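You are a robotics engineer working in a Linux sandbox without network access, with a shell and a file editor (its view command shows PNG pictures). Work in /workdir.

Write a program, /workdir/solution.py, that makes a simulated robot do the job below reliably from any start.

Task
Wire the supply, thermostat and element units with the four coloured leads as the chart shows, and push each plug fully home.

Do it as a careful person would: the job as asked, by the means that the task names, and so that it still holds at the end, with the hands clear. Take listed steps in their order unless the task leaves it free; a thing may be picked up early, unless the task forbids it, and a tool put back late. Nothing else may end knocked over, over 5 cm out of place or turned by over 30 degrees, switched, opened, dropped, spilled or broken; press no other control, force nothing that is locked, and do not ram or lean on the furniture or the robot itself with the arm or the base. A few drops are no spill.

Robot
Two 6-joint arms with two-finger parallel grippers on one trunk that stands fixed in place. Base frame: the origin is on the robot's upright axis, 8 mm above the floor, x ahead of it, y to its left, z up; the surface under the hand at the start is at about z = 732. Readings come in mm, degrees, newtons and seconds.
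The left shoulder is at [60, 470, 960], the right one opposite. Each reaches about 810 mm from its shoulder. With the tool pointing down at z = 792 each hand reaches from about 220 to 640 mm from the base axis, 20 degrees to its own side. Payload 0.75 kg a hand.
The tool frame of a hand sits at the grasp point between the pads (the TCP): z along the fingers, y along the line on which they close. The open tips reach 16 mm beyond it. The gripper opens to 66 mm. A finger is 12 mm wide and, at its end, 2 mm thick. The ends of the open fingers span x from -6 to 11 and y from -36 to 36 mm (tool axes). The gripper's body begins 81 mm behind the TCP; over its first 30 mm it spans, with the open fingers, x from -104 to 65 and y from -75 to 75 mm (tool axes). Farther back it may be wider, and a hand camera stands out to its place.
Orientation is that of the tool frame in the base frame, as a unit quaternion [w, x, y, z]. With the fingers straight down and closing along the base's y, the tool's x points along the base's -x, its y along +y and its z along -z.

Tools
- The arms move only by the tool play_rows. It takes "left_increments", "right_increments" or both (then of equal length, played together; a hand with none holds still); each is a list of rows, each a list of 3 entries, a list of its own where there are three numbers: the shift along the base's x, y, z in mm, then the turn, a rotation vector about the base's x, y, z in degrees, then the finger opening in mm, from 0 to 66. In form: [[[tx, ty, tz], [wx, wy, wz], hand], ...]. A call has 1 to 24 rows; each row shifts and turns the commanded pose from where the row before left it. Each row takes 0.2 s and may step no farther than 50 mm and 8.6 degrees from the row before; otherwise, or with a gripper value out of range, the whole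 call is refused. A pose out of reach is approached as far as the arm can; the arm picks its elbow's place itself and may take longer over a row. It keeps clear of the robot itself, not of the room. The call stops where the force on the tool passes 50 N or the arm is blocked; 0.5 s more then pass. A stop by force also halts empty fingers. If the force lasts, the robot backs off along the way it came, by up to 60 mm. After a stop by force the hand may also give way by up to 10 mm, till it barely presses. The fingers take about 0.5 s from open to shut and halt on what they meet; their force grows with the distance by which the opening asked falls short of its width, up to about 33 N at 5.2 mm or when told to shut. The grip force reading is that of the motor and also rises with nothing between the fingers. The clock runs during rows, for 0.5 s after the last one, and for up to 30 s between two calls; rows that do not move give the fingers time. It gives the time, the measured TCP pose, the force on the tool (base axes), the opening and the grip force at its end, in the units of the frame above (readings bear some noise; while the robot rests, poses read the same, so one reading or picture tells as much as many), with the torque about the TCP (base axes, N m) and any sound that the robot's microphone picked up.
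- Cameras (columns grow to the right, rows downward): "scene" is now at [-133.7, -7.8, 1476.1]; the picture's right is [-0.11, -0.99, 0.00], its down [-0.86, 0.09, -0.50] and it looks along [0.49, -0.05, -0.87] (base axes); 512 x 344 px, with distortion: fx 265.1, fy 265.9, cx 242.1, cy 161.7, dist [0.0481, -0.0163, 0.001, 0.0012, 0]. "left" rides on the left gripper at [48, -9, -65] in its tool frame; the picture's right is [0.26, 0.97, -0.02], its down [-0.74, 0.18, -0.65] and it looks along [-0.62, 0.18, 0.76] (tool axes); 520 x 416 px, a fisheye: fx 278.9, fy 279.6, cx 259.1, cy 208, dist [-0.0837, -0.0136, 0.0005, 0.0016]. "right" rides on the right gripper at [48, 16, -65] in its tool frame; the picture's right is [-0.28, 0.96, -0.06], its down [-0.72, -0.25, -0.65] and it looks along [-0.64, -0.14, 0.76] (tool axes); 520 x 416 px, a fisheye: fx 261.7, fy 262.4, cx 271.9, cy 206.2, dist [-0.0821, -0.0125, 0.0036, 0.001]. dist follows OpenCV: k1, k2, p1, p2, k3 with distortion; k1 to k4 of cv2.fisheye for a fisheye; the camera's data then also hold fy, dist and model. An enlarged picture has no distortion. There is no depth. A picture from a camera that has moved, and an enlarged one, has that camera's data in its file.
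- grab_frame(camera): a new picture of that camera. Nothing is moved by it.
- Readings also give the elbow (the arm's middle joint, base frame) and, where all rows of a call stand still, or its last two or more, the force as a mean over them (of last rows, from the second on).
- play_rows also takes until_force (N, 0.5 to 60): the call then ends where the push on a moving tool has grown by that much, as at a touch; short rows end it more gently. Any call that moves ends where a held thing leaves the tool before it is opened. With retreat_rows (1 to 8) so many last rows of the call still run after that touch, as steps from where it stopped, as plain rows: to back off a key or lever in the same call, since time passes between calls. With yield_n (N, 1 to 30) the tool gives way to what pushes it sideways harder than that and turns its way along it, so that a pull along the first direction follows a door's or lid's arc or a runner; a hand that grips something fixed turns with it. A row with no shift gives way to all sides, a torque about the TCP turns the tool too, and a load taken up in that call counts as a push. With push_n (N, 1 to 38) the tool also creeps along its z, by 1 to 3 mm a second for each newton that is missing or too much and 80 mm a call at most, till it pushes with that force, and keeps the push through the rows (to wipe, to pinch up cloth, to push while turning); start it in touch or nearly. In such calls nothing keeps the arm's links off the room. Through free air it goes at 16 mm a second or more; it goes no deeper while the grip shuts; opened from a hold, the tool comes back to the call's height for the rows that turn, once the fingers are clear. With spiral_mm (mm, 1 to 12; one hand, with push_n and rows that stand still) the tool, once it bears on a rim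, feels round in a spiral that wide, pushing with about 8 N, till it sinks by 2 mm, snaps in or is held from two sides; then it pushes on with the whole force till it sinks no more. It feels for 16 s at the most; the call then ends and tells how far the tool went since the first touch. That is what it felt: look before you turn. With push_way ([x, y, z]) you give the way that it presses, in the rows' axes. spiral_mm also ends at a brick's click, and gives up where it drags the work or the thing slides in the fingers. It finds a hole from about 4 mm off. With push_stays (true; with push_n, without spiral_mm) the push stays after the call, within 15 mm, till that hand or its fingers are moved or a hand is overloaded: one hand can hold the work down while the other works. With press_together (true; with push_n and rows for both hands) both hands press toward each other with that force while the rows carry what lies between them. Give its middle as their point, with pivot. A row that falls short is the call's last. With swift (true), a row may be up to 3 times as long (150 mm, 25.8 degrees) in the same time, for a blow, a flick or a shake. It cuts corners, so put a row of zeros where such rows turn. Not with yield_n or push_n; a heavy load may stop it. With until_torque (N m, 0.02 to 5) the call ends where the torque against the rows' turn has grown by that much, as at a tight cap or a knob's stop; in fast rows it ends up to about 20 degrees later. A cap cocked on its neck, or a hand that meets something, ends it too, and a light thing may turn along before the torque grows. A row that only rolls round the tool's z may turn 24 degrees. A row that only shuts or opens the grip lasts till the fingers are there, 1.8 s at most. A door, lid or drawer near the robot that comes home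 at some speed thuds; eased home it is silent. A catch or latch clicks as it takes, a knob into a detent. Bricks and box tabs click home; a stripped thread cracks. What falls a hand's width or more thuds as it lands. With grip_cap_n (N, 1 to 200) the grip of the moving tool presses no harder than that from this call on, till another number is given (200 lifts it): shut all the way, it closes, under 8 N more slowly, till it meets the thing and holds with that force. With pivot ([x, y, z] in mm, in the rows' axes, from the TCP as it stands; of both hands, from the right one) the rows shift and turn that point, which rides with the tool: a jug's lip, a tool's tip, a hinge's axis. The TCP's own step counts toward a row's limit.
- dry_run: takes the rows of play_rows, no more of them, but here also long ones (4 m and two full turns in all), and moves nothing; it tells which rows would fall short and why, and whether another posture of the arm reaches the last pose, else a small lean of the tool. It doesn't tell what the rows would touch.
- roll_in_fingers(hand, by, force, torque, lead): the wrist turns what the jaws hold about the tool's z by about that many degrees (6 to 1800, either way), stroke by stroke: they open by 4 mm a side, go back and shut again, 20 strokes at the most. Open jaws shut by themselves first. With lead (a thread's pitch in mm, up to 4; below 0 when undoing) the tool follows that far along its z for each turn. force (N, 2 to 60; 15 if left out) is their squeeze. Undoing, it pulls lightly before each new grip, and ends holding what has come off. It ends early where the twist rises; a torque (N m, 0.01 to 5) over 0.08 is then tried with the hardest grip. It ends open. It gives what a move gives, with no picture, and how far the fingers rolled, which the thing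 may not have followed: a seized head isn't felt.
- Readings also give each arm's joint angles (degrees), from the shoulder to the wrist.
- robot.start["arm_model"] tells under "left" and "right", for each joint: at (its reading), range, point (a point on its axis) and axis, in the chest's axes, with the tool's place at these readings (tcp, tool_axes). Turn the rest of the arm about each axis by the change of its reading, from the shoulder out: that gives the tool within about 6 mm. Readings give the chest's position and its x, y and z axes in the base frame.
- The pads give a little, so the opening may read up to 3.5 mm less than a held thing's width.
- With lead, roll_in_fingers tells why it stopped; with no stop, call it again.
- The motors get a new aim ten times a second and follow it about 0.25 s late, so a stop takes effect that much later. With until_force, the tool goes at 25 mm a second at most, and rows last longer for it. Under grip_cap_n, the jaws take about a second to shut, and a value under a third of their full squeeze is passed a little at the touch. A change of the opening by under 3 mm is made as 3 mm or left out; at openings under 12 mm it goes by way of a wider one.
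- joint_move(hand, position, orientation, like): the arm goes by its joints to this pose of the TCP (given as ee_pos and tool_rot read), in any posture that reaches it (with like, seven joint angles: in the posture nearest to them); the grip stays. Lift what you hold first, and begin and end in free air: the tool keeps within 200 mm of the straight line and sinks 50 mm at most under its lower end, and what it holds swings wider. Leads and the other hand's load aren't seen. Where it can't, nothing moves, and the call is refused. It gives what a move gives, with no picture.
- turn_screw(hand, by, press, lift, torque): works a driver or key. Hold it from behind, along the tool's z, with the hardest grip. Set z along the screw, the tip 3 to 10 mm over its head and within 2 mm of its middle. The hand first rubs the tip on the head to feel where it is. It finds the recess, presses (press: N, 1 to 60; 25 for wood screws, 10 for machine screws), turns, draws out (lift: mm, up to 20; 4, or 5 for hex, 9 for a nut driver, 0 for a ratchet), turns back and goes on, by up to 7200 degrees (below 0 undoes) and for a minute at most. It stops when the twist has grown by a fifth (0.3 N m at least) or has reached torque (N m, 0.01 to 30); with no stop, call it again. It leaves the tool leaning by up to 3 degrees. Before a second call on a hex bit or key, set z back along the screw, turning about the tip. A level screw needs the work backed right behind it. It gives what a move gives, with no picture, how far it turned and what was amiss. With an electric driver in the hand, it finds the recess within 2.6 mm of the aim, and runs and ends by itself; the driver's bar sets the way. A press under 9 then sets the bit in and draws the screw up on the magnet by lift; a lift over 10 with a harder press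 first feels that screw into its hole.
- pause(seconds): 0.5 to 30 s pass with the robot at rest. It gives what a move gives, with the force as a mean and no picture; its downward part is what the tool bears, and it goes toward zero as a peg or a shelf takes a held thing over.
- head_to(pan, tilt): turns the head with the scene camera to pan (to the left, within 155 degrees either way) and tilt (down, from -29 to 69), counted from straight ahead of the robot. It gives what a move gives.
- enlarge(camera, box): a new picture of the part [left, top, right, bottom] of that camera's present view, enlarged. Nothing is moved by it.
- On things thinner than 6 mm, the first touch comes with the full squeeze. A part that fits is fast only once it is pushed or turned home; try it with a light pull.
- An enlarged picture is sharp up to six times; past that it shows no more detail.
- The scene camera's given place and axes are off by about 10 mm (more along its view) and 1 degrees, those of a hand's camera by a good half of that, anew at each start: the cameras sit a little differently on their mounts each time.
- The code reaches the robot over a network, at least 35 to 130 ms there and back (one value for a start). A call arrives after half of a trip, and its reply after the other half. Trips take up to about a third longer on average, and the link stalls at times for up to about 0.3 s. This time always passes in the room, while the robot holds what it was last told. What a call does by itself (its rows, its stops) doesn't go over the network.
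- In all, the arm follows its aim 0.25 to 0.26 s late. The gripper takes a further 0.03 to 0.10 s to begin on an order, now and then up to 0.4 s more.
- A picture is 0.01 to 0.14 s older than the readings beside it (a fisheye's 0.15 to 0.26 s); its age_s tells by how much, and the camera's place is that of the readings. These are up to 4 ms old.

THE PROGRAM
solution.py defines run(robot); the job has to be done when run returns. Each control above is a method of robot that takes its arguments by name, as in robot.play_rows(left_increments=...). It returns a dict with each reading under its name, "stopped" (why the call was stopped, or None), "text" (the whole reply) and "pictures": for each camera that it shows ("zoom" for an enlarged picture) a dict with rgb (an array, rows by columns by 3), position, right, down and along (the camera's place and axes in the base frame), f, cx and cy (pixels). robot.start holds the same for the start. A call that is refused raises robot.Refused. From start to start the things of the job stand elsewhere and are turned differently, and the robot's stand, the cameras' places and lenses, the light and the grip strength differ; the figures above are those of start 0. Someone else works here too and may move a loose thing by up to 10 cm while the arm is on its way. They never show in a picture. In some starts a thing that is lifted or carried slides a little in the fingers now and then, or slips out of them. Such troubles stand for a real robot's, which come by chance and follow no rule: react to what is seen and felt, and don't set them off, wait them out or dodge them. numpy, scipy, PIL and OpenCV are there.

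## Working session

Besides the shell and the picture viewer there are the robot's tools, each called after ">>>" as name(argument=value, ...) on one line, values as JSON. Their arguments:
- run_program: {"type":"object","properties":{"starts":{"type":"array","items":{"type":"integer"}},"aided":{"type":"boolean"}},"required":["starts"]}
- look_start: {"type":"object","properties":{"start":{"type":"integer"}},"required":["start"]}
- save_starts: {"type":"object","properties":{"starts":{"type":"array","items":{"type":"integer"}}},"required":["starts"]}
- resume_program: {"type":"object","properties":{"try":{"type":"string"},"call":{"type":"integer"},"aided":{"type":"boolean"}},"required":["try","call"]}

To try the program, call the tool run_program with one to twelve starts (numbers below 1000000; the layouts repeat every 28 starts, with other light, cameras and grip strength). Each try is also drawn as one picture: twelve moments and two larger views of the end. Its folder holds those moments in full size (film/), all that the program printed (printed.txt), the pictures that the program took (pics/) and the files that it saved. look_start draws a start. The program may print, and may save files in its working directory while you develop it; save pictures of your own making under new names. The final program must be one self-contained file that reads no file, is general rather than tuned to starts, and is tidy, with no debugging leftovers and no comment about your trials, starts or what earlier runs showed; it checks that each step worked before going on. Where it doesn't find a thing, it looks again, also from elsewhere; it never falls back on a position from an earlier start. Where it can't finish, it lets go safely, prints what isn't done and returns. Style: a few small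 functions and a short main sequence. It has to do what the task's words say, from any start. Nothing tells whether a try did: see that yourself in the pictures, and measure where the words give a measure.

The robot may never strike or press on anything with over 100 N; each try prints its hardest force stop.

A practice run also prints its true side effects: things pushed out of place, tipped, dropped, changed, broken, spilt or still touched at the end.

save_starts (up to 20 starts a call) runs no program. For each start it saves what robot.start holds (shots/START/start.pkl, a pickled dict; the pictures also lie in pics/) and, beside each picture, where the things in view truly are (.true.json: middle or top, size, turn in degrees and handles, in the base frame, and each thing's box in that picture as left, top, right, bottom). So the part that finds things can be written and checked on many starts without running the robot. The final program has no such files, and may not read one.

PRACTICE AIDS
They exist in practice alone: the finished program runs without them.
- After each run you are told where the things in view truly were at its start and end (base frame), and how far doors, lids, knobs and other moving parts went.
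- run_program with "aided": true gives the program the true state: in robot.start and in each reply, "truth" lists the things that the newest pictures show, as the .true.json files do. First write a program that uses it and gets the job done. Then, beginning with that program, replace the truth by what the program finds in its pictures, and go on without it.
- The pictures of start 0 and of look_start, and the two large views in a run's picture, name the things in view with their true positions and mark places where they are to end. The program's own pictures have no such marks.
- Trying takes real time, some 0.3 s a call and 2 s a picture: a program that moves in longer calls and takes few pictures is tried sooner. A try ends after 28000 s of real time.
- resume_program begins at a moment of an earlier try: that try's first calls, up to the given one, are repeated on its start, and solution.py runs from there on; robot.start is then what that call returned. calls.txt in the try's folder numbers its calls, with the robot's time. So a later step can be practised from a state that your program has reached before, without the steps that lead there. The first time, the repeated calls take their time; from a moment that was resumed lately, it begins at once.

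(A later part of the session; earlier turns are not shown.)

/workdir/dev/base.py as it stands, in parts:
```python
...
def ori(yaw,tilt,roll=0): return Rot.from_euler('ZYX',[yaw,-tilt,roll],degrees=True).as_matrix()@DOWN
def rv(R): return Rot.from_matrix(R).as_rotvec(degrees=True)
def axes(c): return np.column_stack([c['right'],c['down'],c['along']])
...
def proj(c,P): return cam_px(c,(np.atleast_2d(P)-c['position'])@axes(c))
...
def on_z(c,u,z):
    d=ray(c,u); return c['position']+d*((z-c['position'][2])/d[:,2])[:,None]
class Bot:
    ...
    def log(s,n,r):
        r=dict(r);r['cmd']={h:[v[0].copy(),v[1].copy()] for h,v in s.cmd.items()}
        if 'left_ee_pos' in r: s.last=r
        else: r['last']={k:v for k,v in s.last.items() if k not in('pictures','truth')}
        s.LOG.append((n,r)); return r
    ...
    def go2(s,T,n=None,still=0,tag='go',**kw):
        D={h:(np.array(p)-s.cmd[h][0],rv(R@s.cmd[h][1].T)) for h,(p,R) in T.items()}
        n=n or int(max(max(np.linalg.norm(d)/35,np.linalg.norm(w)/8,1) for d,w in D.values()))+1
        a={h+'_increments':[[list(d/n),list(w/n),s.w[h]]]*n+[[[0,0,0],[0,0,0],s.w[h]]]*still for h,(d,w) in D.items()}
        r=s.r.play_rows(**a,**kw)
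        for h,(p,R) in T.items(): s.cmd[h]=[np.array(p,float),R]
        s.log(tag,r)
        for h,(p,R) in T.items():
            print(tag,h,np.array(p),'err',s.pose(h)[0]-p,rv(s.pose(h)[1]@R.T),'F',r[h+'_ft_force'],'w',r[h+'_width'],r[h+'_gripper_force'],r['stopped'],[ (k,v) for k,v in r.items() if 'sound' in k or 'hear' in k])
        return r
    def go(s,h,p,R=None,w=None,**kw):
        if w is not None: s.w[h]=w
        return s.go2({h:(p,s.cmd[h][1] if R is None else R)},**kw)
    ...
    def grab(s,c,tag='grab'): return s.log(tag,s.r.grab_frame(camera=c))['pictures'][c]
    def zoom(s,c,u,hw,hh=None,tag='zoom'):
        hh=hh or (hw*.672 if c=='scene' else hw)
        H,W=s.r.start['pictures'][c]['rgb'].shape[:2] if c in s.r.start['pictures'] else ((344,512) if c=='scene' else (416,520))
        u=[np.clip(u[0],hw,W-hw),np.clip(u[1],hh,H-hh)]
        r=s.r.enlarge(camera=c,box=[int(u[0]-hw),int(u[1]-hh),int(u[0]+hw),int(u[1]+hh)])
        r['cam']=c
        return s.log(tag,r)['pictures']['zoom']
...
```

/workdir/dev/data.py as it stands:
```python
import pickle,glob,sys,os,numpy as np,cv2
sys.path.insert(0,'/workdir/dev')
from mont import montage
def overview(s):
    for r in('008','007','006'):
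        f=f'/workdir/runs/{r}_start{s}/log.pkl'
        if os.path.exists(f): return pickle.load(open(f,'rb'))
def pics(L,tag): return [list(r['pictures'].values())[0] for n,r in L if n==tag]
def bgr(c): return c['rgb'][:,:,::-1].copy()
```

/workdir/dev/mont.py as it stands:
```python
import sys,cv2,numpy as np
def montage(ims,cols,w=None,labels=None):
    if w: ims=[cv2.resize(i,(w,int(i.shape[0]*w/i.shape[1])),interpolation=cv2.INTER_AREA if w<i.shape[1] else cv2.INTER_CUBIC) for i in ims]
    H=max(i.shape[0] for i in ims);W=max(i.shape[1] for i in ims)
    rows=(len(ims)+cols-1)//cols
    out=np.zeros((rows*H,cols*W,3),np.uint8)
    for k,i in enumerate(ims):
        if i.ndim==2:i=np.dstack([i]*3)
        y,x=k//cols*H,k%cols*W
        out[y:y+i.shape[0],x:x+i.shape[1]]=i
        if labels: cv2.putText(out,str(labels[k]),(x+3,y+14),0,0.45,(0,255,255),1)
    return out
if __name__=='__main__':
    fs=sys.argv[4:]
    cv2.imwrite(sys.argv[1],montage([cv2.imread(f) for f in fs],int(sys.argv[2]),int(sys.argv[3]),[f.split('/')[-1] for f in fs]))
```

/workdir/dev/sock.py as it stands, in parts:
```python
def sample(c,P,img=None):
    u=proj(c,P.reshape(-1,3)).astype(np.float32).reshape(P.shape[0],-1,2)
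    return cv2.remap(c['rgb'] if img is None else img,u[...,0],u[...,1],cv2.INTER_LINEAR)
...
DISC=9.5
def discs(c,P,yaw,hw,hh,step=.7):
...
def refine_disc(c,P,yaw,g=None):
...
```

```bash
cd /workdir && cat > dev/kin.py <<'E'
SIDE={'left':1,'right':-1}
def Rz(a): c,s=np.cos(a),np.sin(a);return np.array([[c,-s,0],[s,c,0],[0,0,1.]])
def Ry(a): c,s=np.cos(a),np.sin(a);return np.array([[c,0,s],[0,1.,0],[-s,0,c]])
LINKS=np.array([[0,0,0],[59.5,0,300],[0,0,200],[0,0,100],[0,0,104.7],[0,0,95.]])
def qof(r,h): return np.radians(np.delete(r[h+'_joint angles'],2)*[-SIDE[h],1,1,-SIDE[h],1,-SIDE[h]])
def fk(h,q,full=False):
    p=np.array([60,470*SIDE[h],960.]);R=np.eye(3);O=[];A=[]
    for i,k in enumerate('zyyzyz'):
        O.append(p);A.append(R[:,2] if k=='z' else R[:,1])
        R=R@(Rz if k=='z' else Ry)(q[i]);p=p+R@LINKS[i]
    O=np.array(O);A=np.array(A)
    J=np.vstack([np.cross(A,p-O).T,A.T])
    return (p,R,J,O,A) if full else (p,R,J)
def ik(h,p,R):
    W=np.array(p)-199.7*R[:,2]-[60,470*SIDE[h],960.];D=np.linalg.norm(W);L1=np.hypot(59.5,300)
    if D>605: return None
    a1=np.arctan2(W[1],W[0]);g=np.arccos(W[2]/D)
    u=g-np.arccos((L1**2+D*D-9e4)/(2*L1*D))-np.arctan2(59.5,300);f=g+np.arccos((9e4+D*D-L1**2)/(600*D))
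    M=(Rz(a1)@Ry(f)).T@R
    return np.array([a1,u,f-u,np.arctan2(M[1,2],M[0,2]),np.arccos(M[2,2]),np.arctan2(M[2,1],-M[2,0])])
def okq(q): return q is not None and np.all(np.degrees(q)>[-170,-100,30,-100,20,-160]) and np.all(np.degrees(q)<[170,66,170,100,120,160])
E
cat > dev/e4.py <<'E'
def main(b):
    park={'left':([280,330,1000],ori(0,0)),'right':([280,-330,1000],ori(0,0))}
    b.go2(park)
    b.log('head',b.r.head_to(pan=0,tilt=50))
    s=b.grab('scene');f=s['f']
    c=b.zoom('scene',proj(s,[580,0,820])[0],f*.38,tag='rig')
    tz=[t for t in b.r.start['truth'] if 'plug' in t['name']][0]['foot_top_z'][0]
    D=sorted(sorted(discs(c,[510,0,780],0,340,110),key=lambda d:-d[1])[:8],key=lambda d:-d[0][1])
    S=on_z(c,proj(c,[d[0] for d in D]),tz+45)
    rng=np.random.default_rng(1)
    for h in('left','right'):
        sg=SIDE[h];n=0
        while n<26:
            p=rng.uniform([260,-120,tz+90],[420,300,tz+260])*[1,sg,1]
            R=ori(rng.uniform(-100,100),rng.uniform(-5,45),rng.uniform(-35,35))
            if not okq(ik(h,p,R)): continue
            if not all(okq(ik(h,p*t+(1-t)*b.cmd[h][0],Rot.from_rotvec(t*rv(R@b.cmd[h][1].T),degrees=True).as_matrix()@b.cmd[h][1])) for t in(.25,.5,.75)): continue
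            if np.linalg.norm(rv(R@b.cmd[h][1].T))>150: continue
            d=(S-p)@R-[50,0,-65];d/=np.linalg.norm(d,axis=1)[:,None]
            vis=(d@[-.58,0,.81]>.72)&((d[:,0]/d[:,2]>-.45)|(abs(d[:,1])<.3))
            if vis.sum()<4: continue
            b.go(h,p,R,still=2);b.grab(h,tag='cal');n+=1
        T=S[1 if h=='left' else 6]
        p0=T+[-90,0,30];R0=ori(0,20)
        b.go(h,p0+[-40,0,80],R0)
        b.go(h,p0,R0,still=2);b.grab(h,tag='hys')
        for k in range(6):
            for a in(1,0,-1,0):
                v=np.zeros(6);v[k]=a
                b.go(h,p0+v[:3]*22,Rot.from_rotvec(v[3:]*8,degrees=True).as_matrix()@R0,n=3,still=2);b.grab(h,tag='hys')
        for k in (1,2):
            for a in list(range(2,14,2))+list(range(10,-14,-2))+[0]:
                b.go(h,p0+np.eye(3)[k]*a,R0,n=1);b.grab(h,tag='step')
        for i in range(3): b.log('pause',b.r.pause(seconds=2));b.grab(h,tag='step')
        b.go(h,p0+[-60,0,100],R0);b.go(h,*park[h])
E
cat dev/base.py dev/kin.py dev/sock.py dev/e4.py | sed 's/^            print(tag/            if r["stopped"]: print(tag/' > solution.py
```

```text
(no output)
```

>>> run_program(starts=[0,5,12,16], aided=true)

```text
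start 0: the program ran to its end; ended at 338 s after 378 calls; force stops 0; side effects: none; picture: runs/009_start0/film.png
truly, at the start (base frame, mm): blue lead middle [295.0, 122.0, 735.0]; blue plug middle [251.0, 347.0, 739.0], turned -70.0 degrees; blue plug middle [244.0, -112.0, 739.0], turned -121.0 degrees; red lead middle [440.0, 188.0, 736.0]; red plug middle [435.0, 353.0, 739.0], turned -48.0 degrees; red plug middle [477.0, 29.0, 739.0], turned -163.0 degrees; green lead middle [357.0, 37.0, 735.0]; green plug middle [358.0, 275.0, 739.0], turned -10.0 degrees; green plug middle [290.0, -189.0, 739.0], turned -75.0 degrees; brown lead middle [415.0, -71.0, 737.0]; brown plug middle [395.0, 98.0, 739.0], turned -81.0 degrees; brown plug middle [537.0, -220.0, 739.0], turned -103.0 degrees; wiring chart middle [731.0, 56.0, 866.0], turned -85.0 degrees
truly, at the end (base frame, mm): blue lead middle [295.0, 122.0, 735.0]; blue plug middle [251.0, 347.0, 739.0], turned -70.0 degrees; blue plug middle [244.0, -112.0, 739.0], turned -121.0 degrees; red lead middle [440.0, 188.0, 736.0]; red plug middle [435.0, 353.0, 739.0], turned -48.0 degrees; red plug middle [477.0, 29.0, 739.0], turned -163.0 degrees; green lead middle [357.0, 37.0, 735.0]; green plug middle [358.0, 275.0, 739.0], turned -10.0 degrees; green plug middle [290.0, -189.0, 739.0], turned -75.0 degrees; brown lead middle [415.0, -71.0, 737.0]; brown plug middle [395.0, 98.0, 739.0], turned -81.0 degrees; brown plug middle [537.0, -220.0, 739.0], turned -103.0 degrees

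start 5: the program ran to its end; ended at 312 s after 378 calls; force stops 0; side effects: none; picture: runs/009_start5/film.png
truly, at the start (base frame, mm): blue lead middle [229.0, 48.0, 735.0]; blue plug middle [298.0, 271.0, 739.0], turned -126.0 degrees; blue plug middle [237.0, -194.0, 739.0], turned 14.0 degrees; red lead middle [324.0, 138.0, 737.0]; red plug middle [361.0, 296.0, 739.0], turned -74.0 degrees; red plug middle [244.0, -6.0, 739.0], turned 162.0 degrees; green lead middle [301.0, -27.0, 735.0]; green plug middle [339.0, 216.0, 739.0], turned 56.0 degrees; green plug middle [263.0, -271.0, 739.0], turned -125.0 degrees; brown lead middle [358.0, 17.0, 735.0]; brown plug middle [445.0, 186.0, 739.0], turned 176.0 degrees; brown plug middle [308.0, -167.0, 739.0], turned -90.0 degrees
truly, at the end (base frame, mm): blue lead middle [229.0, 48.0, 735.0]; blue plug middle [298.0, 271.0, 739.0], turned -126.0 degrees; blue plug middle [237.0, -194.0, 739.0], turned 14.0 degrees; red lead middle [324.0, 138.0, 737.0]; red plug middle [361.0, 296.0, 739.0], turned -74.0 degrees; red plug middle [244.0, -6.0, 739.0], turned 162.0 degrees; green lead middle [301.0, -27.0, 735.0]; green plug middle [339.0, 216.0, 739.0], turned 56.0 degrees; green plug middle [263.0, -271.0, 739.0], turned -125.0 degrees; brown lead middle [358.0, 17.0, 735.0]; brown plug middle [445.0, 186.0, 739.0], turned 176.0 degrees; brown plug middle [308.0, -167.0, 739.0], turned -90.0 degrees

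start 12: the program ran to its end; ended at 322 s after 378 calls; force stops 0; side effects: none; picture: runs/009_start12/film.png
truly, at the start (base frame, mm): blue lead middle [313.0, -99.0, 750.0]; blue plug middle [286.0, 138.0, 754.0], turned -38.0 degrees; blue plug middle [306.0, -330.0, 754.0], turned -40.0 degrees; red lead middle [314.0, -65.0, 752.0]; red plug middle [336.0, 100.0, 754.0], turned 67.0 degrees; red plug middle [277.0, -226.0, 754.0], turned -134.0 degrees; green lead middle [356.0, -54.0, 750.0]; green plug middle [384.0, 187.0, 754.0], turned -6.0 degrees; green plug middle [351.0, -298.0, 754.0], turned -85.0 degrees; brown lead middle [390.0, -23.0, 750.0]; brown plug middle [408.0, 170.0, 754.0], turned -13.0 degrees; brown plug middle [432.0, -210.0, 754.0], turned -129.0 degrees; wiring chart middle [747.0, -60.0, 889.0], turned -94.0 degrees
truly, at the end (base frame, mm): blue lead middle [313.0, -99.0, 750.0]; blue plug middle [286.0, 138.0, 754.0], turned -38.0 degrees; blue plug middle [306.0, -330.0, 754.0], turned -40.0 degrees; red lead middle [314.0, -65.0, 752.0]; red plug middle [336.0, 100.0, 754.0], turned 67.0 degrees; red plug middle [277.0, -226.0, 754.0], turned -134.0 degrees; green lead middle [356.0, -54.0, 750.0]; green plug middle [384.0, 187.0, 754.0], turned -6.0 degrees; green plug middle [351.0, -298.0, 754.0], turned -85.0 degrees; brown lead middle [390.0, -23.0, 750.0]; brown plug middle [408.0, 170.0, 754.0], turned -13.0 degrees; brown plug middle [432.0, -210.0, 754.0], turned -129.0 degrees

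start 16: the program ran to its end; ended at 319 s after 378 calls; force stops 0; side effects: none; picture: runs/009_start16/film.png
truly, at the start (base frame, mm): blue lead middle [253.0, 46.0, 736.0]; blue plug middle [288.0, 257.0, 740.0], turned 21.0 degrees; blue plug middle [221.0, -176.0, 740.0], turned -140.0 degrees; red lead middle [337.0, 13.0, 736.0]; red plug middle [340.0, 179.0, 740.0], turned 156.0 degrees; red plug middle [331.0, -152.0, 740.0], turned 161.0 degrees; green lead middle [399.0, -34.0, 736.0]; green plug middle [377.0, 193.0, 740.0], turned -118.0 degrees; green plug middle [412.0, -264.0, 740.0], turned 65.0 degrees; brown lead middle [454.0, -85.0, 736.0]; brown plug middle [475.0, 109.0, 740.0], turned 4.0 degrees; brown plug middle [436.0, -278.0, 740.0], turned -91.0 degrees
truly, at the end (base frame, mm): blue lead middle [253.0, 46.0, 736.0]; blue plug middle [288.0, 257.0, 740.0], turned 21.0 degrees; blue plug middle [221.0, -176.0, 740.0], turned -140.0 degrees; red lead middle [337.0, 13.0, 736.0]; red plug middle [340.0, 179.0, 740.0], turned 156.0 degrees; red plug middle [331.0, -152.0, 740.0], turned 161.0 degrees; green lead middle [399.0, -34.0, 736.0]; green plug middle [377.0, 193.0, 740.0], turned -118.0 degrees; green plug middle [412.0, -264.0, 740.0], turned 65.0 degrees; brown lead middle [454.0, -85.0, 736.0]; brown plug middle [475.0, 109.0, 740.0], turned 4.0 degrees; brown plug middle [436.0, -278.0, 740.0], turned -91.0 degrees
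```

```bash
cd /workdir && cat > dev/t2.py <<'E'
import sys;sys.path.insert(0,'dev')
from data import *
from base import *
exec(open('dev/sock.py').read());exec(open('dev/kin.py').read())
for s in (0,5,12,16):
  L=pickle.load(open(f'runs/009_start{s}/log.pkl','rb'))
  for h in SIDE:
    E=[];T=[];Dq=[];prev=None;Q=[]
    for n,r in L:
        if n!='go':continue
        qc=ik(h,*r['cmd'][h]);q=qof(r,h)
        if prev is not None and abs(qc-prev).max()>1e-6:
            J=fk(h,q)[2];w=np.r_[np.array(r[h+'_ft_force'])/1000,r[h+'_moment']]
            E.append(np.degrees(qc-q));T.append(-J.T@w);Dq.append(np.degrees(qc-prev));Q.append(q)
        prev=qc
    E,T,Dq=map(np.array,(E,T,Dq))
    up=np.array([np.median(E[Dq[:,j]>3,j]) for j in range(6)]);dn=np.array([np.median(E[Dq[:,j]<-3,j]) for j in range(6)])
    sd=np.array([np.std(E[Dq[:,j]>3,j]) for j in range(6)])
    K=np.array([np.polyfit(E[:,j],T[:,j],1) for j in range(6)])
    print(s,h,'up',up,'dn',dn,'sd',sd,'K Nm/deg',K[:,0],'c',K[:,1])
  if s==0:
    k=0
    for (n,r),(n2,_) in zip(L,L[1:]):
        if n2=='step' and k<41:
            k+=1;h='left';print(r['cmd'][h][0],np.array(r[h+'_ee_pos']),np.degrees(ik(h,*r['cmd'][h])-qof(r,h)),r[h+'_ft_force'])
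E
python3 dev/t2.py
```

```text
0 left up [-0.02  0.64  0.01  0.3   0.36 -0.11] dn [ 0.07 -0.39 -1.11  0.24 -0.34 -0.29] sd [0.44 0.41 0.54 0.45 0.6  1.01] K Nm/deg [ 0.46  0.94  2.78 -0.03 -0.69 -0.02] c [ 0.04 -0.93  1.97  0.01  0.21 -0.01]
0 right up [ 0.35  0.97 -0.43 -0.51  0.49  1.38] dn [ 0.62 -0.47 -1.45 -0.77  0.27  1.14] sd [0.41 0.5  0.79 0.95 1.06 1.41] K Nm/deg [-0.08  0.49  2.7  -0.05 -0.7  -0.01] c [ 0.14 -0.75  2.07 -0.1   0.11  0.01]
[425.26 228.39 807.  ] [419.9 229.7 805.5] [ 0.27  0.36 -0.94  0.13  0.04 -0.1 ] [-1.0, -0.2, -3.5]
[425.26 230.39 807.  ] [421.  231.6 805.6] [ 0.2   0.19 -0.63  0.16 -0.15 -0.03] [7.5, -6.4, -4.3]
[425.26 232.39 807.  ] [421.4 233.4 805.1] [ 0.23  0.03 -0.53  0.17 -0.15 -0.16] [7.4, -7.4, -4.7]
[425.26 234.39 807.  ] [420.9 235.5 804.1] [ 0.27 -0.14 -0.43  0.19 -0.24 -0.18] [9.8, -7.4, -7.5]
[425.26 236.39 807.  ] [421.6 237.4 804.3] [ 0.21 -0.1  -0.33  0.31 -0.33 -0.3 ] [8.2, -7.7, -7.1]
[425.26 238.39 807.  ] [420.7 239.1 803.3] [ 0.25 -0.16 -0.43  0.32 -0.22 -0.12] [8.4, -7.8, -5.8]
[425.26 236.39 807.  ] [420.7 239.2 803.3] [ 0.01  0.   -0.73  0.31 -0.03 -0.3 ] [6.4, -5.4, -7.0]
[425.26 234.39 807.  ] [420.2 238.8 803.5] [-0.13  0.16 -1.03  0.29  0.06 -0.48] [2.3, -1.3, -7.1]
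[425.26 232.39 807.  ] [418.6 236.8 803.5] [ 0.03  0.33 -1.33  0.27  0.15 -0.36] [-0.2, 1.1, -5.3]
[425.26 230.39 807.  ] [419.6 234.6 805. ] [ 0.    0.49 -1.23  0.26  0.25 -0.43] [-2.5, 2.5, -4.6]
[425.26 228.39 807.  ] [420.4 233.2 806.4] [-0.13  0.66 -1.24  0.23  0.24 -0.6 ] [-2.3, 2.9, -3.2]
[425.26 226.39 807.  ] [420.5 230.4 807.2] [-0.06  0.83 -1.35  0.21  0.34 -0.47] [-3.5, 4.2, -0.7]
[425.26 224.39 807.  ] [420.5 228.6 808.2] [-0.09  1.   -1.36  0.09  0.24 -0.53] [-4.6, 4.2, -1.9]
[425.26 222.39 807.  ] [421.3 226.  809.8] [-0.12  1.17 -1.37  0.06  0.33 -0.5 ] [-6.3, 5.8, 1.5]
[425.26 220.39 807.  ] [421.1 224.6 810.7] [-0.15  1.34 -1.49  0.04  0.33 -0.46] [-7.0, 5.5, 1.0]
[425.26 218.39 807.  ] [421.2 222.2 810.6] [-0.07  1.31 -1.5   0.01  0.53 -0.31] [-7.1, 6.9, 1.9]
[425.26 216.39 807.  ] [421.7 220.3 810.9] [-0.1   1.38 -1.42 -0.02  0.33 -0.37] [-6.6, 7.0, 2.2]
[425.26 214.39 807.  ] [422.2 218.4 811.1] [-0.22  1.36 -1.35  0.05  0.33 -0.42] [-7.7, 7.4, 2.4]
[425.26 226.39 807.  ] [422.2 227.2 806.6] [ 0.14  0.23 -0.35  0.21 -0.26 -0.07] [6.6, -5.9, -2.5]
[425.26 226.39 809.  ] [421.9 227.2 806.3] [ 0.14 -0.05 -0.49  0.09  0.03 -0.21] [7.5, -6.9, -6.0]
[425.26 226.39 811.  ] [421.7 227.2 807. ] [ 0.14 -0.22 -0.54  0.06  0.22 -0.15] [8.1, -6.2, -8.0]
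[425.26 226.39 813.  ] [421.1 227.9 808.3] [ 0.14 -0.29 -0.59  0.05  0.21  0.01] [5.8, -4.5, -8.3]
[425.26 226.39 815.  ] [421.1 227.9 811.1] [ 0.14 -0.16 -0.64  0.03  0.21 -0.04] [6.5, -6.0, -8.1]
[425.26 226.39 817.  ] [421.1 228.1 812.6] [ 0.14 -0.22 -0.7   0.02  0.3   0.11] [7.0, -5.3, -8.2]
[425.26 226.39 819.  ] [420.5 228.  813.9] [ 0.14 -0.19 -0.76  0.11  0.3  -0.05] [5.5, -4.7, -7.9]
[425.26 226.39 817.  ] [420.5 227.9 814.3] [ 0.14  0.08 -0.7   0.32 -0.1  -0.29] [4.9, -4.2, -5.4]
[425.26 226.39 815.  ] [420.9 227.8 814.4] [ 0.14  0.34 -0.64  0.33 -0.29 -0.34] [2.8, -2.0, -2.1]
[425.26 226.39 813.  ] [422.  227.2 815. ] [ 0.14  0.61 -0.59  0.35 -0.19 -0.39] [3.3, -3.9, -0.5]
[425.26 226.39 811.  ] [422.5 226.8 815. ] [ 0.14  0.88 -0.64  0.36 -0.28 -0.45] [3.8, -2.6, 1.1]
[425.26 226.39 809.  ] [422.9 226.  815.1] [ 0.14  1.15 -0.59  0.39 -0.27 -0.51] [2.7, -2.7, 4.0]
[425.26 226.39 807.  ] [423.4 225.5 814.7] [ 0.14  1.33 -0.55  0.41 -0.26 -0.57] [-0.2, -0.9, 4.8]
[425.26 226.39 805.  ] [423.9 225.3 813. ] [ 0.14  1.4  -0.5   0.44 -0.15 -0.64] [1.6, -1.6, 5.2]
[425.26 226.39 803.  ] [423.6 225.5 810.8] [ 0.14  1.38 -0.46  0.47 -0.23 -0.61] [1.2, -1.8, 4.5]
[425.26 226.39 801.  ] [423.9 225.4 808.4] [ 0.14  1.36 -0.53  0.41 -0.22 -0.58] [0.9, -2.1, 4.6]
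[425.26 226.39 799.  ] [424.1 225.6 806.4] [ 0.14  1.24 -0.49  0.35 -0.2  -0.46] [1.5, -1.2, 5.2]
[425.26 226.39 797.  ] [423.7 225.6 804.6] [ 0.14  1.32 -0.46  0.4  -0.28 -0.54] [0.6, -0.5, 4.6]
[425.26 226.39 795.  ] [424.2 225.5 802.1] [ 0.14  1.3  -0.43  0.35 -0.26 -0.52] [0.3, -1.6, 5.2]
[425.26 226.39 807.  ] [421.7 227.3 803.3] [ 0.14 -0.17 -0.65  0.01  0.34  0.03] [7.7, -6.4, -7.4]
[425.26 226.39 807.  ] [421.6 227.3 803.4] [ 0.14 -0.17 -0.65  0.01  0.34  0.03] [7.1, -6.4, -7.8]
[425.26 226.39 807.  ] [421.6 227.3 803.4] [ 0.14 -0.17 -0.65  0.01  0.34  0.03] [8.0, -7.0, -7.0]
[425.26 226.39 807.  ] [421.6 227.3 803.4] [ 0.14 -0.07 -0.65  0.01  0.34  0.03] [8.4, -6.7, -7.2]
5 left up [-0.21  0.69 -0.52  0.28  0.58 -0.49] dn [-0.18 -0.19 -1.45  0.22  0.11 -0.37] sd [0.35 0.48 0.53 1.52 0.82 1.12] K Nm/deg [ 0.13  1.24  1.91 -0.02 -0.1   0.  ] c [-0.02 -1.14  1.85  0.04  0.03  0.01]
5 right up [ 0.26  0.62 -0.35 -0.43  0.33  1.27] dn [ 0.45 -0.21 -1.37 -0.81  0.02  1.09] sd [0.41 0.41 0.63 0.8  0.85 1.11] K Nm/deg [-0.36  0.78  2.69 -0.06 -0.48 -0.01] c [ 0.35 -0.84  1.84 -0.08 -0.08  0.01]
12 left up [-0.61  0.91  0.    0.74  0.29 -0.84] dn [-0.4  -0.13 -1.5   0.48  0.02 -0.96] sd [0.42 0.6  0.9  1.33 1.18 1.54] K Nm/deg [-0.51  0.48  1.45 -0.07 -0.02  0.  ] c [-0.19 -0.79  1.29  0.09  0.08  0.  ]
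12 right up [-0.04  0.38 -0.38 -0.14  0.25  0.54] dn [ 0.19 -0.52 -1.08 -0.17 -0.04  0.37] sd [0.29 0.38 0.37 0.64 0.35 0.54] K Nm/deg [-0.81  1.24  4.59 -0.04 -1.15 -0.03] c [ 0.27 -0.78  3.17 -0.05  0.18  0.02]
16 left up [-0.24  0.87 -0.32  0.24  0.37 -0.36] dn [-0.05 -0.36 -1.58  0.3  -0.14 -0.32] sd [0.39 0.41 0.75 1.39 0.69 1.19] K Nm/deg [ 0.14  0.89  2.05 -0.05 -0.27 -0.  ] c [ 0.11 -0.98  2.14  0.05  0.2   0.  ]
16 right up [-0.24  0.73 -0.6  -0.59  0.3   1.37] dn [ 0.34  0.28 -1.53 -0.53  0.15  1.12] sd [0.34 0.48 0.55 0.71 0.66 0.93] K Nm/deg [-0.83  0.9   2.83 -0.06 -0.06 -0.01] c [ 0.45 -1.31  2.67 -0.09 -0.19 -0.  ]
```

```bash
cd /workdir && cat > dev/t3.py <<'E'
import sys;sys.path.insert(0,'dev')
from data import *
from base import *
from scipy.optimize import least_squares
exec(open('dev/sock.py').read());exec(open('dev/kin.py').read())
def rig(g):
    y=np.array([1,1,1,0,0,-1,-1,-1])*g[4]+np.array([1,0,-1,0,0,1,0,-1])*g[5]+np.array([0,0,0,.5,-.5,0,0,0])*g[6]
    return g[:3]+y[:,None]*[-np.sin(np.radians(g[3])),np.cos(np.radians(g[3])),0]
def grav(h,q):
    p,R,J,O,A=fk(h,q,True)
    C=[(O[1]*.4+O[2]*.6,.8,1),(O[2]*.5+O[3]*.5,.33,2),(O[3]*.5+O[4]*.5,.41,3),(O[4]*.5+O[5]*.5,.12,4),(p+R@[-15,0,-100],.5,5)]
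    t=np.zeros(6)
    for c,m,k in C: t[:k+1]+=np.cross(A[:k+1],c-O[:k+1])[:,2]*-9.81e-3*m
    return t
NP=24
def campose(v,x):
    h=v['h'];dq=np.radians(x[:6]+x[6:12]*v['g']+x[18:24]*v['dir'])
    p,R,_=fk(h,v['q']+dq);D=R@v['R0'].T
    c=dict(v['c']);A=D@v['A']@Rot.from_rotvec(x[15:18],degrees=True).as_matrix()
    c['position']=p+D@(v['c']['position']-v['p0'])+R@x[12:15]
    c['right'],c['down'],c['along']=A.T
    return c
def load(s):
    L=pickle.load(open(f'runs/009_start{s}/log.pkl','rb'))
    V=[];prev={}
    for n,r in L:
        if n in('cal','hys','step'):
            h=list(r['pictures'])[0];c=r['pictures'][h];q=qof(r['last'],h);p0,R0,J=fk(h,q)
            tau=J.T@np.r_[np.array(r['last'][h+'_ft_force'])/1000,r['last'][h+'_moment']]
            V.append(dict(n=n,h=h,c=c,q=q,p0=p0,R0=R0,A=axes(c),g=grav(h,q),dir=np.tanh(np.degrees(q-prev.get(h,q))/.5),obs={},tau=tau));prev[h]=q
    return L,V
if __name__=='__main__':
  for s in map(int,sys.argv[1:]):
    L,V=load(s);c=pics(L,'rig')[0]
    tz=[t for t in L[0][1]['truth'] if 'plug' in t['name']][0]['foot_top_z'][0]
    D=sorted(sorted(discs(c,[510,0,780],0,340,110),key=lambda d:-d[1])[:8],key=lambda d:-d[0][1])
    S=on_z(c,proj(c,[d[0] for d in D]),tz+45)
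    g=least_squares(lambda g:(rig(g)-S).ravel(),[500,0,780,0,163,43,48]).x;g0=g.copy()
    X={h:np.zeros(NP) for h in SIDE}
    sig=np.r_[[2]*6,.01,.3,.3,2,2,2,[4]*3,[.6]*3,[.001]*6]
    def res(z):
        S=rig(z[:7]);X={'left':z[7:7+NP],'right':z[7+NP:]};o=[(z[:7]-g0)/[20,20,20,2,5,2,2],X['left']/sig,X['right']/sig]
        for v in use:
            k=list(v['obs']);o.append((proj(campose(v,X[v['h']]),S[k])-np.array([v['obs'][i][0] for i in k])).ravel()/.5)
        return np.concatenate(o)
    for it,(kinds,tol) in enumerate([(('hys',),30),(('hys','cal'),14),(('hys','cal'),12),(('hys','cal','step'),8)]):
        S=rig(g)
        for v in V:
            v['obs']={}
            if v['n'] not in kinds: continue
            cc=campose(v,X[v['h']])
            for P,sc,_ in discs(cc,g[:3],g[3],260,45):
                k=np.linalg.norm(S-P,axis=1).argmin()
                if sc>.8 and np.linalg.norm(S[k]-P)<tol and (it or (k<3 if v['h']=='left' else k>4)):
                    P2,e,el=refine_disc(cc,P,g[3])
                    if e<.15: v['obs'][k]=(proj(cc,P2)[0],np.linalg.norm(P2-cc['position']))
        use=[v for v in V if v['obs'] and v['n']!='step']
        z=least_squares(res,np.r_[g,X['left'],X['right']],loss='soft_l1',f_scale=3,max_nfev=15).x
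        g=z[:7];X={'left':z[7:7+NP],'right':z[7+NP:]}
        e=res(z)[7+2*NP:]*.5
        print(s,it,len(use),len(e)//2,'px med',np.median(abs(e)).round(2),'90%',np.percentile(abs(e),90).round(2))
    print('rig',g,'scene',g0,'tz',tz)
    for h in SIDE: print(h,'off',X[h][:6],'sag',X[h][6:12],'cam',X[h][12:18])
    print('disc',np.percentile([DISC*np.linalg.norm(rig(g)[k]-campose(v,X[v['h']])['position'])/o[1] for v in use for k,o in v['obs'].items()],[10,50,90]))
    for v in V: v['c']={k:x for k,x in v['c'].items() if k!='rgb'}
    pickle.dump((V,g,X),open(f'dev/cal{s}.pkl','wb'))
E
(python3 dev/t3.py 0 5 > /tmp/a.txt 2>&1 & python3 dev/t3.py 12 16 > /tmp/b.txt 2>&1; wait); cat /tmp/a.txt /tmp/b.txt
```

```text
0 0 50 124 px med 0.49 90% 1.45
0 1 81 191 px med 0.12 90% 0.3
0 2 84 195 px med 0.12 90% 0.31
0 3 86 204 px med 0.12 90% 0.3
rig [512.03  63.11 774.89   3.6  165.25  44.71  49.78] scene [524.38  61.69 777.     3.3  164.47  44.52  49.21] tz 732.0
left off [ 0.05  0.43 -0.22  0.1  -0.1   0.55] sag [-0.   -0.01 -0.01 -0.01 -0.03 -0.4 ] cam [-4.34  1.22 -1.62 -0.59 -0.02  0.06]
right off [ 0.85  0.44 -0.21 -2.4  -0.67  2.95] sag [ 0.    0.   -0.04  0.09  0.22 -0.59] cam [ 0.36  4.04 -9.04 -0.15 -0.13  0.13]
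disc [8.82 8.98 9.04]
5 0 50 117 px med 1.57 90% 7.02
5 1 81 196 px med 0.12 90% 0.33
5 2 92 247 px med 0.12 90% 0.32
5 3 90 237 px med 0.11 90% 0.31
rig [489.8   -0.91 776.07  -0.03 164.99  43.63  48.75] scene [494.43   2.93 777.    -0.41 165.08  43.85  48.48] tz 732.0
left off [-0.57  0.52 -0.07  2.85  2.43 -3.29] sag [ 0.   -0.04  0.05 -0.32 -0.26 -1.72] cam [-4.2   1.49 -7.63 -0.47 -0.01 -0.43]
right off [ 0.21  0.43 -0.5   0.76  1.1   2.28] sag [ 0.   -0.04  0.03  0.18  0.03 -0.27] cam [-3.85  4.25 -0.02 -0.73 -0.15  0.01]
disc [8.49 8.65 8.7 ]
12 0 50 112 px med 0.99 90% 2.3
12 1 82 187 px med 0.13 90% 0.29
12 2 85 195 px med 0.12 90% 0.26
12 3 78 190 px med 0.12 90% 0.28
rig [518.48 -80.81 791.09  -2.91 165.04  43.48  48.62] scene [519.89 -81.86 792.    -1.84 162.19  42.78  47.43] tz 747.0
left off [-0.2  -0.2   0.27  0.23 -0.26  3.16] sag [ 0.    0.01 -0.08  0.07  0.55 -0.4 ] cam [ 4.7   0.13 -7.61 -0.6   0.04  0.38]
right off [-0.7   0.24 -0.36  1.51  0.92  1.88] sag [-0.    0.   -0.02 -0.01 -0.07 -0.74] cam [-3.29  0.05  1.07 -0.36 -0.15  0.12]
disc [8.26 8.54 8.61]
16 0 50 101 px med 0.73 90% 2.26
16 1 73 123 px med 0.21 90% 0.63
16 2 83 137 px med 0.21 90% 0.59
16 3 84 139 px med 0.21 90% 0.61
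rig [502.31 -62.57 768.02  -7.51 164.65  42.68  47.36] scene [503.5  -62.31 778.    -6.62 164.59  42.59  47.58] tz 733.0
left off [ 1.83 -1.1   0.53  2.8  -2.04 -0.65] sag [ 0.    0.15  0.55  0.54 -0.94 -2.19] cam [-2.81 -2.09  2.69  0.58 -0.5  -0.43]
right off [-0.13  2.3  -1.69 -3.36  1.45  1.18] sag [ 0.   -0.12  0.14  0.59  0.59 -0.34] cam [ 0.89  5.2  -3.45 -0.28  0.35  0.2 ]
disc [8.27 8.49 8.61]
```

```bash
cd /workdir
cat > dev/t4.py <<'E'
import sys;sys.path.insert(0,'dev')
from t3 import *
for s in (0,5,12):
    V,g,X=pickle.load(open(f'dev/cal{s}.pkl','rb'))
    use=[v for v in V if v['obs']]
    for mode in ('none','sag','dir','tau'):
        sig=np.r_[[2]*6,np.array([.01,.3,.3,2,2,2])*(1 if mode!='none' else 1e-3),[5]*3,[.6]*3,[.3 if mode in('dir','tau') else .001]*6]
        if mode=='tau':
            for v in V: v['dir']=v['tau']
        def res(z):
            S=rig(z[:7]);X={'left':z[7:7+NP],'right':z[7+NP:]};o=[(z[:7]-g)/[20,20,20,2,5,2,2],X['left']/sig,X['right']/sig]
            for v in use:
                k=list(v['obs']);o.append((proj(campose(v,X[v['h']]),S[k])-np.array([v['obs'][i][0] for i in k])).ravel()/.2)
            return np.concatenate(o)
        z0=np.r_[g,X['left']*(sig>.005),X['right']*(sig>.005)]
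        z=least_squares(res,z0,loss='soft_l1',f_scale=3,max_nfev=10,x_scale=np.r_[[1]*7,sig,sig]).x
        e=res(z)[7+2*NP:]*.2
        print(s,mode,'med',np.median(abs(e)).round(3),'90%',np.percentile(abs(e),90).round(3),z[:7])
        if mode in('dir','tau'): print('   ',z[7+18:7+NP],z[7+NP+18:])
        else: print('   ',z[7:13],z[19:22],z[31:37],z[43:46])
E
python3 dev/t4.py
```

```text
0 none med 0.149 90% 0.499 [511.94  63.22 775.6    3.61 165.16  44.67  49.75]
    [ 0.05  0.21 -0.15  0.11 -0.13  0.59] [-4.5   1.11 -1.37] [ 0.86  0.43 -0.34 -2.41 -0.65  2.88] [ 0.32  4.15 -9.43]
0 sag med 0.148 90% 0.489 [512.25  62.97 775.46   3.61 165.25  44.71  49.81]
    [ 0.05  0.35 -0.16  0.1  -0.1   0.79] [-4.56  0.87 -1.59] [ 0.84  0.39 -0.15 -2.42 -0.66  2.54] [-0.04  4.47 -9.36]
0 dir med 0.157 90% 0.464 [512.15  63.06 775.43   3.6  165.16  44.66  49.78]
    [ 0.   -0.01 -0.01  0.    0.01  0.04] [ 0.   -0.01 -0.03  0.   -0.02  0.02]
0 tau med 0.149 90% 0.446 [511.86  63.24 775.37   3.63 165.14  44.66  49.81]
    [ 0.01  0.    0.   -0.04  0.   -0.11] [-0.    0.    0.   -0.05  0.    0.03]
5 none med 0.176 90% 0.686 [489.78  -0.9  776.1   -0.04 165.04  43.71  48.75]
    [-0.59  0.13  0.24  2.91  2.36 -3.26] [-4.28  1.25 -7.23] [ 0.2   0.09 -0.3   0.77  1.04  2.3 ] [-3.94  4.56  0.08]
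5 sag med 0.153 90% 0.644 [489.95  -0.72 776.26  -0.03 165.01  43.68  48.76]
    [-0.56  0.38  0.01  2.86  2.42 -2.92] [-4.24  1.1  -7.53] [ 0.21  0.37 -0.49  0.75  1.08  2.25] [-3.94  4.37  0.1 ]
5 dir med 0.17 90% 0.599 [489.99  -0.65 776.16  -0.03 164.9   43.66  48.7 ]
    [-0.01 -0.03 -0.01 -0.01 -0.   -0.03] [-0.01 -0.01 -0.02 -0.01 -0.01 -0.01]
5 tau med 0.147 90% 0.572 [489.34  -0.9  776.29  -0.07 164.7   43.59  48.72]
    [ 0.02  0.01 -0.01  0.1   0.03 -0.49] [ 0.01  0.01 -0.   -0.03  0.02 -0.44]
12 none med 0.147 90% 0.476 [518.2  -80.48 791.2   -2.89 164.98  43.46  48.7 ]
    [-0.18 -0.16  0.11  0.23 -0.22  3.08] [ 4.92  0.31 -7.99] [-0.67  0.22 -0.42  1.53  0.92  1.86] [-3.13  0.15  1.42]
12 sag med 0.14 90% 0.467 [518.65 -81.21 791.43  -2.94 164.99  43.46  48.65]
    [-0.19  0.02  0.15  0.18 -0.22  2.67] [ 4.77  0.46 -8.02] [-0.75  0.21 -0.37  1.53  0.92  1.81] [-3.47  0.12  0.85]
12 dir med 0.139 90% 0.428 [518.31 -80.45 790.9   -2.9  164.94  43.44  48.56]
    [-0.01 -0.01 -0.02 -0.04 -0.01 -0.03] [-0.02 -0.01 -0.02 -0.01 -0.02  0.01]
12 tau med 0.14 90% 0.4 [517.89 -80.36 791.45  -2.89 164.98  43.45  48.67]
    [-0.    0.   -0.    0.11  0.01 -0.37] [ 0.01 -0.    0.01  0.01 -0.01  0.47]
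```

```bash
cd /workdir
cat > dev/t5.py <<'E'
import sys;sys.path.insert(0,'dev')
from data import *
from base import *
exec(open('dev/kin.py').read())
from t3 import grav
for s in (0,5,12,16):
  L=pickle.load(open(f'runs/009_start{s}/log.pkl','rb'))
  for h in SIDE:
    E=[];T=[];Dq=[];prev=None;N=[];G=[]
    for (n,r),(n2,_) in zip(L,L[1:]):
        if n!='go':continue
        qc=ik(h,*r['cmd'][h]);q=qof(r,h)
        if prev is not None and abs(qc-prev).max()>1e-6:
            J=fk(h,q)[2];w=np.r_[np.array(r[h+'_ft_force'])/1000,r[h+'_moment']]
            E.append(np.degrees(qc-q));T.append(-J.T@w);Dq.append(np.degrees(q-pq));N.append(n2);G.append(grav(h,q))
        prev=qc;pq=q
    E,T,Dq,N,G=map(np.array,(E,T,Dq,N,G))
    m=(N=='hys')|(N=='step')
    f=lambda A,sg,m,F=np.median:np.array([F(A[m&(sg*Dq[:,j]>.7),j]) for j in range(6)])
    b=(f(E,1,m)-f(E,-1,m))/2;t=(f(T,1,m)-f(T,-1,m))/2
    print(s,h,'b',b,'tf',t,'mid',(f(T,1,m)+f(T,-1,m))/2,'K',t/b)
    m=N=='cal'
    print('     cal sd',f(T,1,m,np.std),f(T,-1,m,np.std),'vs load',[np.polyfit(abs(G[m&(sg*Dq[:,j]>2),j]),T[m&(sg*Dq[:,j]>2),j],1) for j in(1,2) for sg in(1,-1)],G[N=='hys'][0][1:3])
E
python3 dev/t5.py | sed 's/array//g'
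```

```text
0 left b [0.1  0.76 0.48 0.11 0.24 0.17] tf [ 0.15  0.6   2.81  0.02 -1.36 -0.07] mid [ 0.27 -0.66 -0.1  -0.02  0.1  -0.  ] K [ 1.48  0.79  5.82  0.21 -5.7  -0.38]
     cal sd [0.72 0.56 0.59 0.4  2.14 0.05] [1.31 1.31 0.55 0.33 1.62 0.07] vs load [([-0.37,  1.72]), ([-0.22,  0.3 ]), ([ 1.03, -0.12]), ([-1. , -0.3])] [5.46 2.39]
0 right b [0.13 0.88 0.47 0.05 0.15 0.12] tf [ 0.28  0.15  3.84 -0.08 -2.4  -0.05] mid [ 0.31 -0.87 -0.17 -0.08  0.08 -0.01] K [  2.2    0.17   8.2   -1.59 -16.18  -0.42]
     cal sd [0.99 0.92 2.56 0.33 2.33 0.05] [1.13 0.24 1.99 0.34 2.15 0.05] vs load [([-0.11,  0.2 ]), ([ 0.14, -1.26]), ([0.18, 1.8 ]), ([-0.89, -0.69])] [6.94 2.81]
5 left b [0.11 0.7  0.32 0.01 0.2  0.13] tf [ 0.35  0.61  2.74 -0.01 -1.21 -0.06] mid [-0.04 -0.81 -0.15  0.06  0.2   0.01] K [ 3.25  0.87  8.52 -1.46 -5.99 -0.46]
     cal sd [0.45 0.63 2.29 0.29 1.97 0.05] [0.91 1.27 0.77 0.18 1.45 0.03] vs load [([-0.36,  1.89]), ([-0.24,  0.39]), ([-1.56,  6.12]), ([-1.47,  1.44])] [5.82 2.48]
5 right b [0.17 0.7  0.45 0.04 0.17 0.08] tf [ 0.47  0.31  3.27 -0.03 -1.51 -0.06] mid [ 0.15 -0.65 -0.14  0.07  0.17 -0.  ] K [ 2.68  0.44  7.27 -0.74 -8.66 -0.75]
     cal sd [0.71 0.94 2.83 0.34 1.78 0.07] [1.08 0.39 1.12 0.32 1.75 0.04] vs load [([-0.16,  0.29]), ([ 0.18, -1.21]), ([ 0.77, -0.72]), ([-1.39,  0.55])] [5.86 2.48]
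12 left b [ 0.09  0.86  0.55 -0.05  0.17  0.14] tf [ 0.18 -0.19  4.11  0.05 -2.68 -0.06] mid [-0.03 -0.95  0.03  0.04  0.17  0.  ] K [  2.09  -0.22   7.5   -0.98 -15.68  -0.42]
     cal sd [0.54 0.8  2.12 0.49 2.8  0.06] [1.2  0.52 0.77 0.2  1.79 0.05] vs load [([-0.7,  3.4]), ([-0.05,  0.05]), ([-0.19,  3.05]), ([-2.78,  4.45])] [7.02 2.89]
12 right b [0.13 0.7  0.36 0.08 0.18 0.18] tf [ 0.24  0.55  3.06  0.   -1.42 -0.05] mid [ 0.02 -0.56 -0.12  0.05  0.1   0.  ] K [ 1.93  0.79  8.49  0.03 -7.87 -0.29]
     cal sd [1.06 1.   1.98 0.27 2.65 0.04] [1.13 0.91 0.81 0.43 2.27 0.04] vs load [([-0.27,  1.25]), ([ 0.35, -2.62]), ([-1.45,  6.87]), ([-2.76,  4.33])] [5.22 2.44]
16 left b [0.15 0.87 0.41 0.1  0.18 0.05] tf [ 0.34  0.6   3.3  -0.05 -1.98 -0.05] mid [ 0.12 -0.75 -0.01  0.01  0.14  0.01] K [  2.25   0.68   7.98  -0.52 -11.18  -1.07]
     cal sd [0.5  0.68 1.86 0.4  2.52 0.05] [1.25 0.81 0.9  0.19 1.33 0.05] vs load [([-0.59,  3.32]), ([-0.06, -0.64]), ([-1.3 ,  6.04]), ([-1.49,  1.31])] [6.8  2.76]
16 right b [0.15 0.63 0.41 0.15 0.26 0.2 ] tf [ 0.32  0.31  3.11 -0.03 -1.34 -0.06] mid [ 0.12 -0.59 -0.05  0.08  0.1  -0.01] K [ 2.16  0.48  7.51 -0.17 -5.19 -0.3 ]
     cal sd [0.84 1.02 1.93 0.28 1.27 0.04] [1.06 0.99 0.71 0.44 2.33 0.07] vs load [([-0.29,  1.  ]), ([ 0.36, -2.33]), ([-1.75,  7.21]), ([-2.25,  2.52])] [5.09 2.3 ]
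```

```bash
cd /workdir && python3 - <<'E'
import sys;sys.path.insert(0,'dev')
from data import *
from base import *
exec(open('dev/sock.py').read())
ims=[]
for s in range(28):
    L=overview(s);tz=[t for t in L[0][1]['truth'] if 'plug' in t['name']][0]['centre'][2]
    x,y=np.meshgrid(np.arange(600,160,-2.),np.arange(390,-390,-2.),indexing='ij')
    G=np.dstack([x,y,x*0+tz]);a,b=[sample(c,G) for c in pics(L,'half')]
    ims.append(np.clip(np.where(y[...,None]>0,a,b)[:,:,::-1]*1.4,0,255).astype(np.uint8))
cv2.imwrite('view/a.png',montage(ims,4,0,list(range(28))))
E
```

```text
(no output)
```

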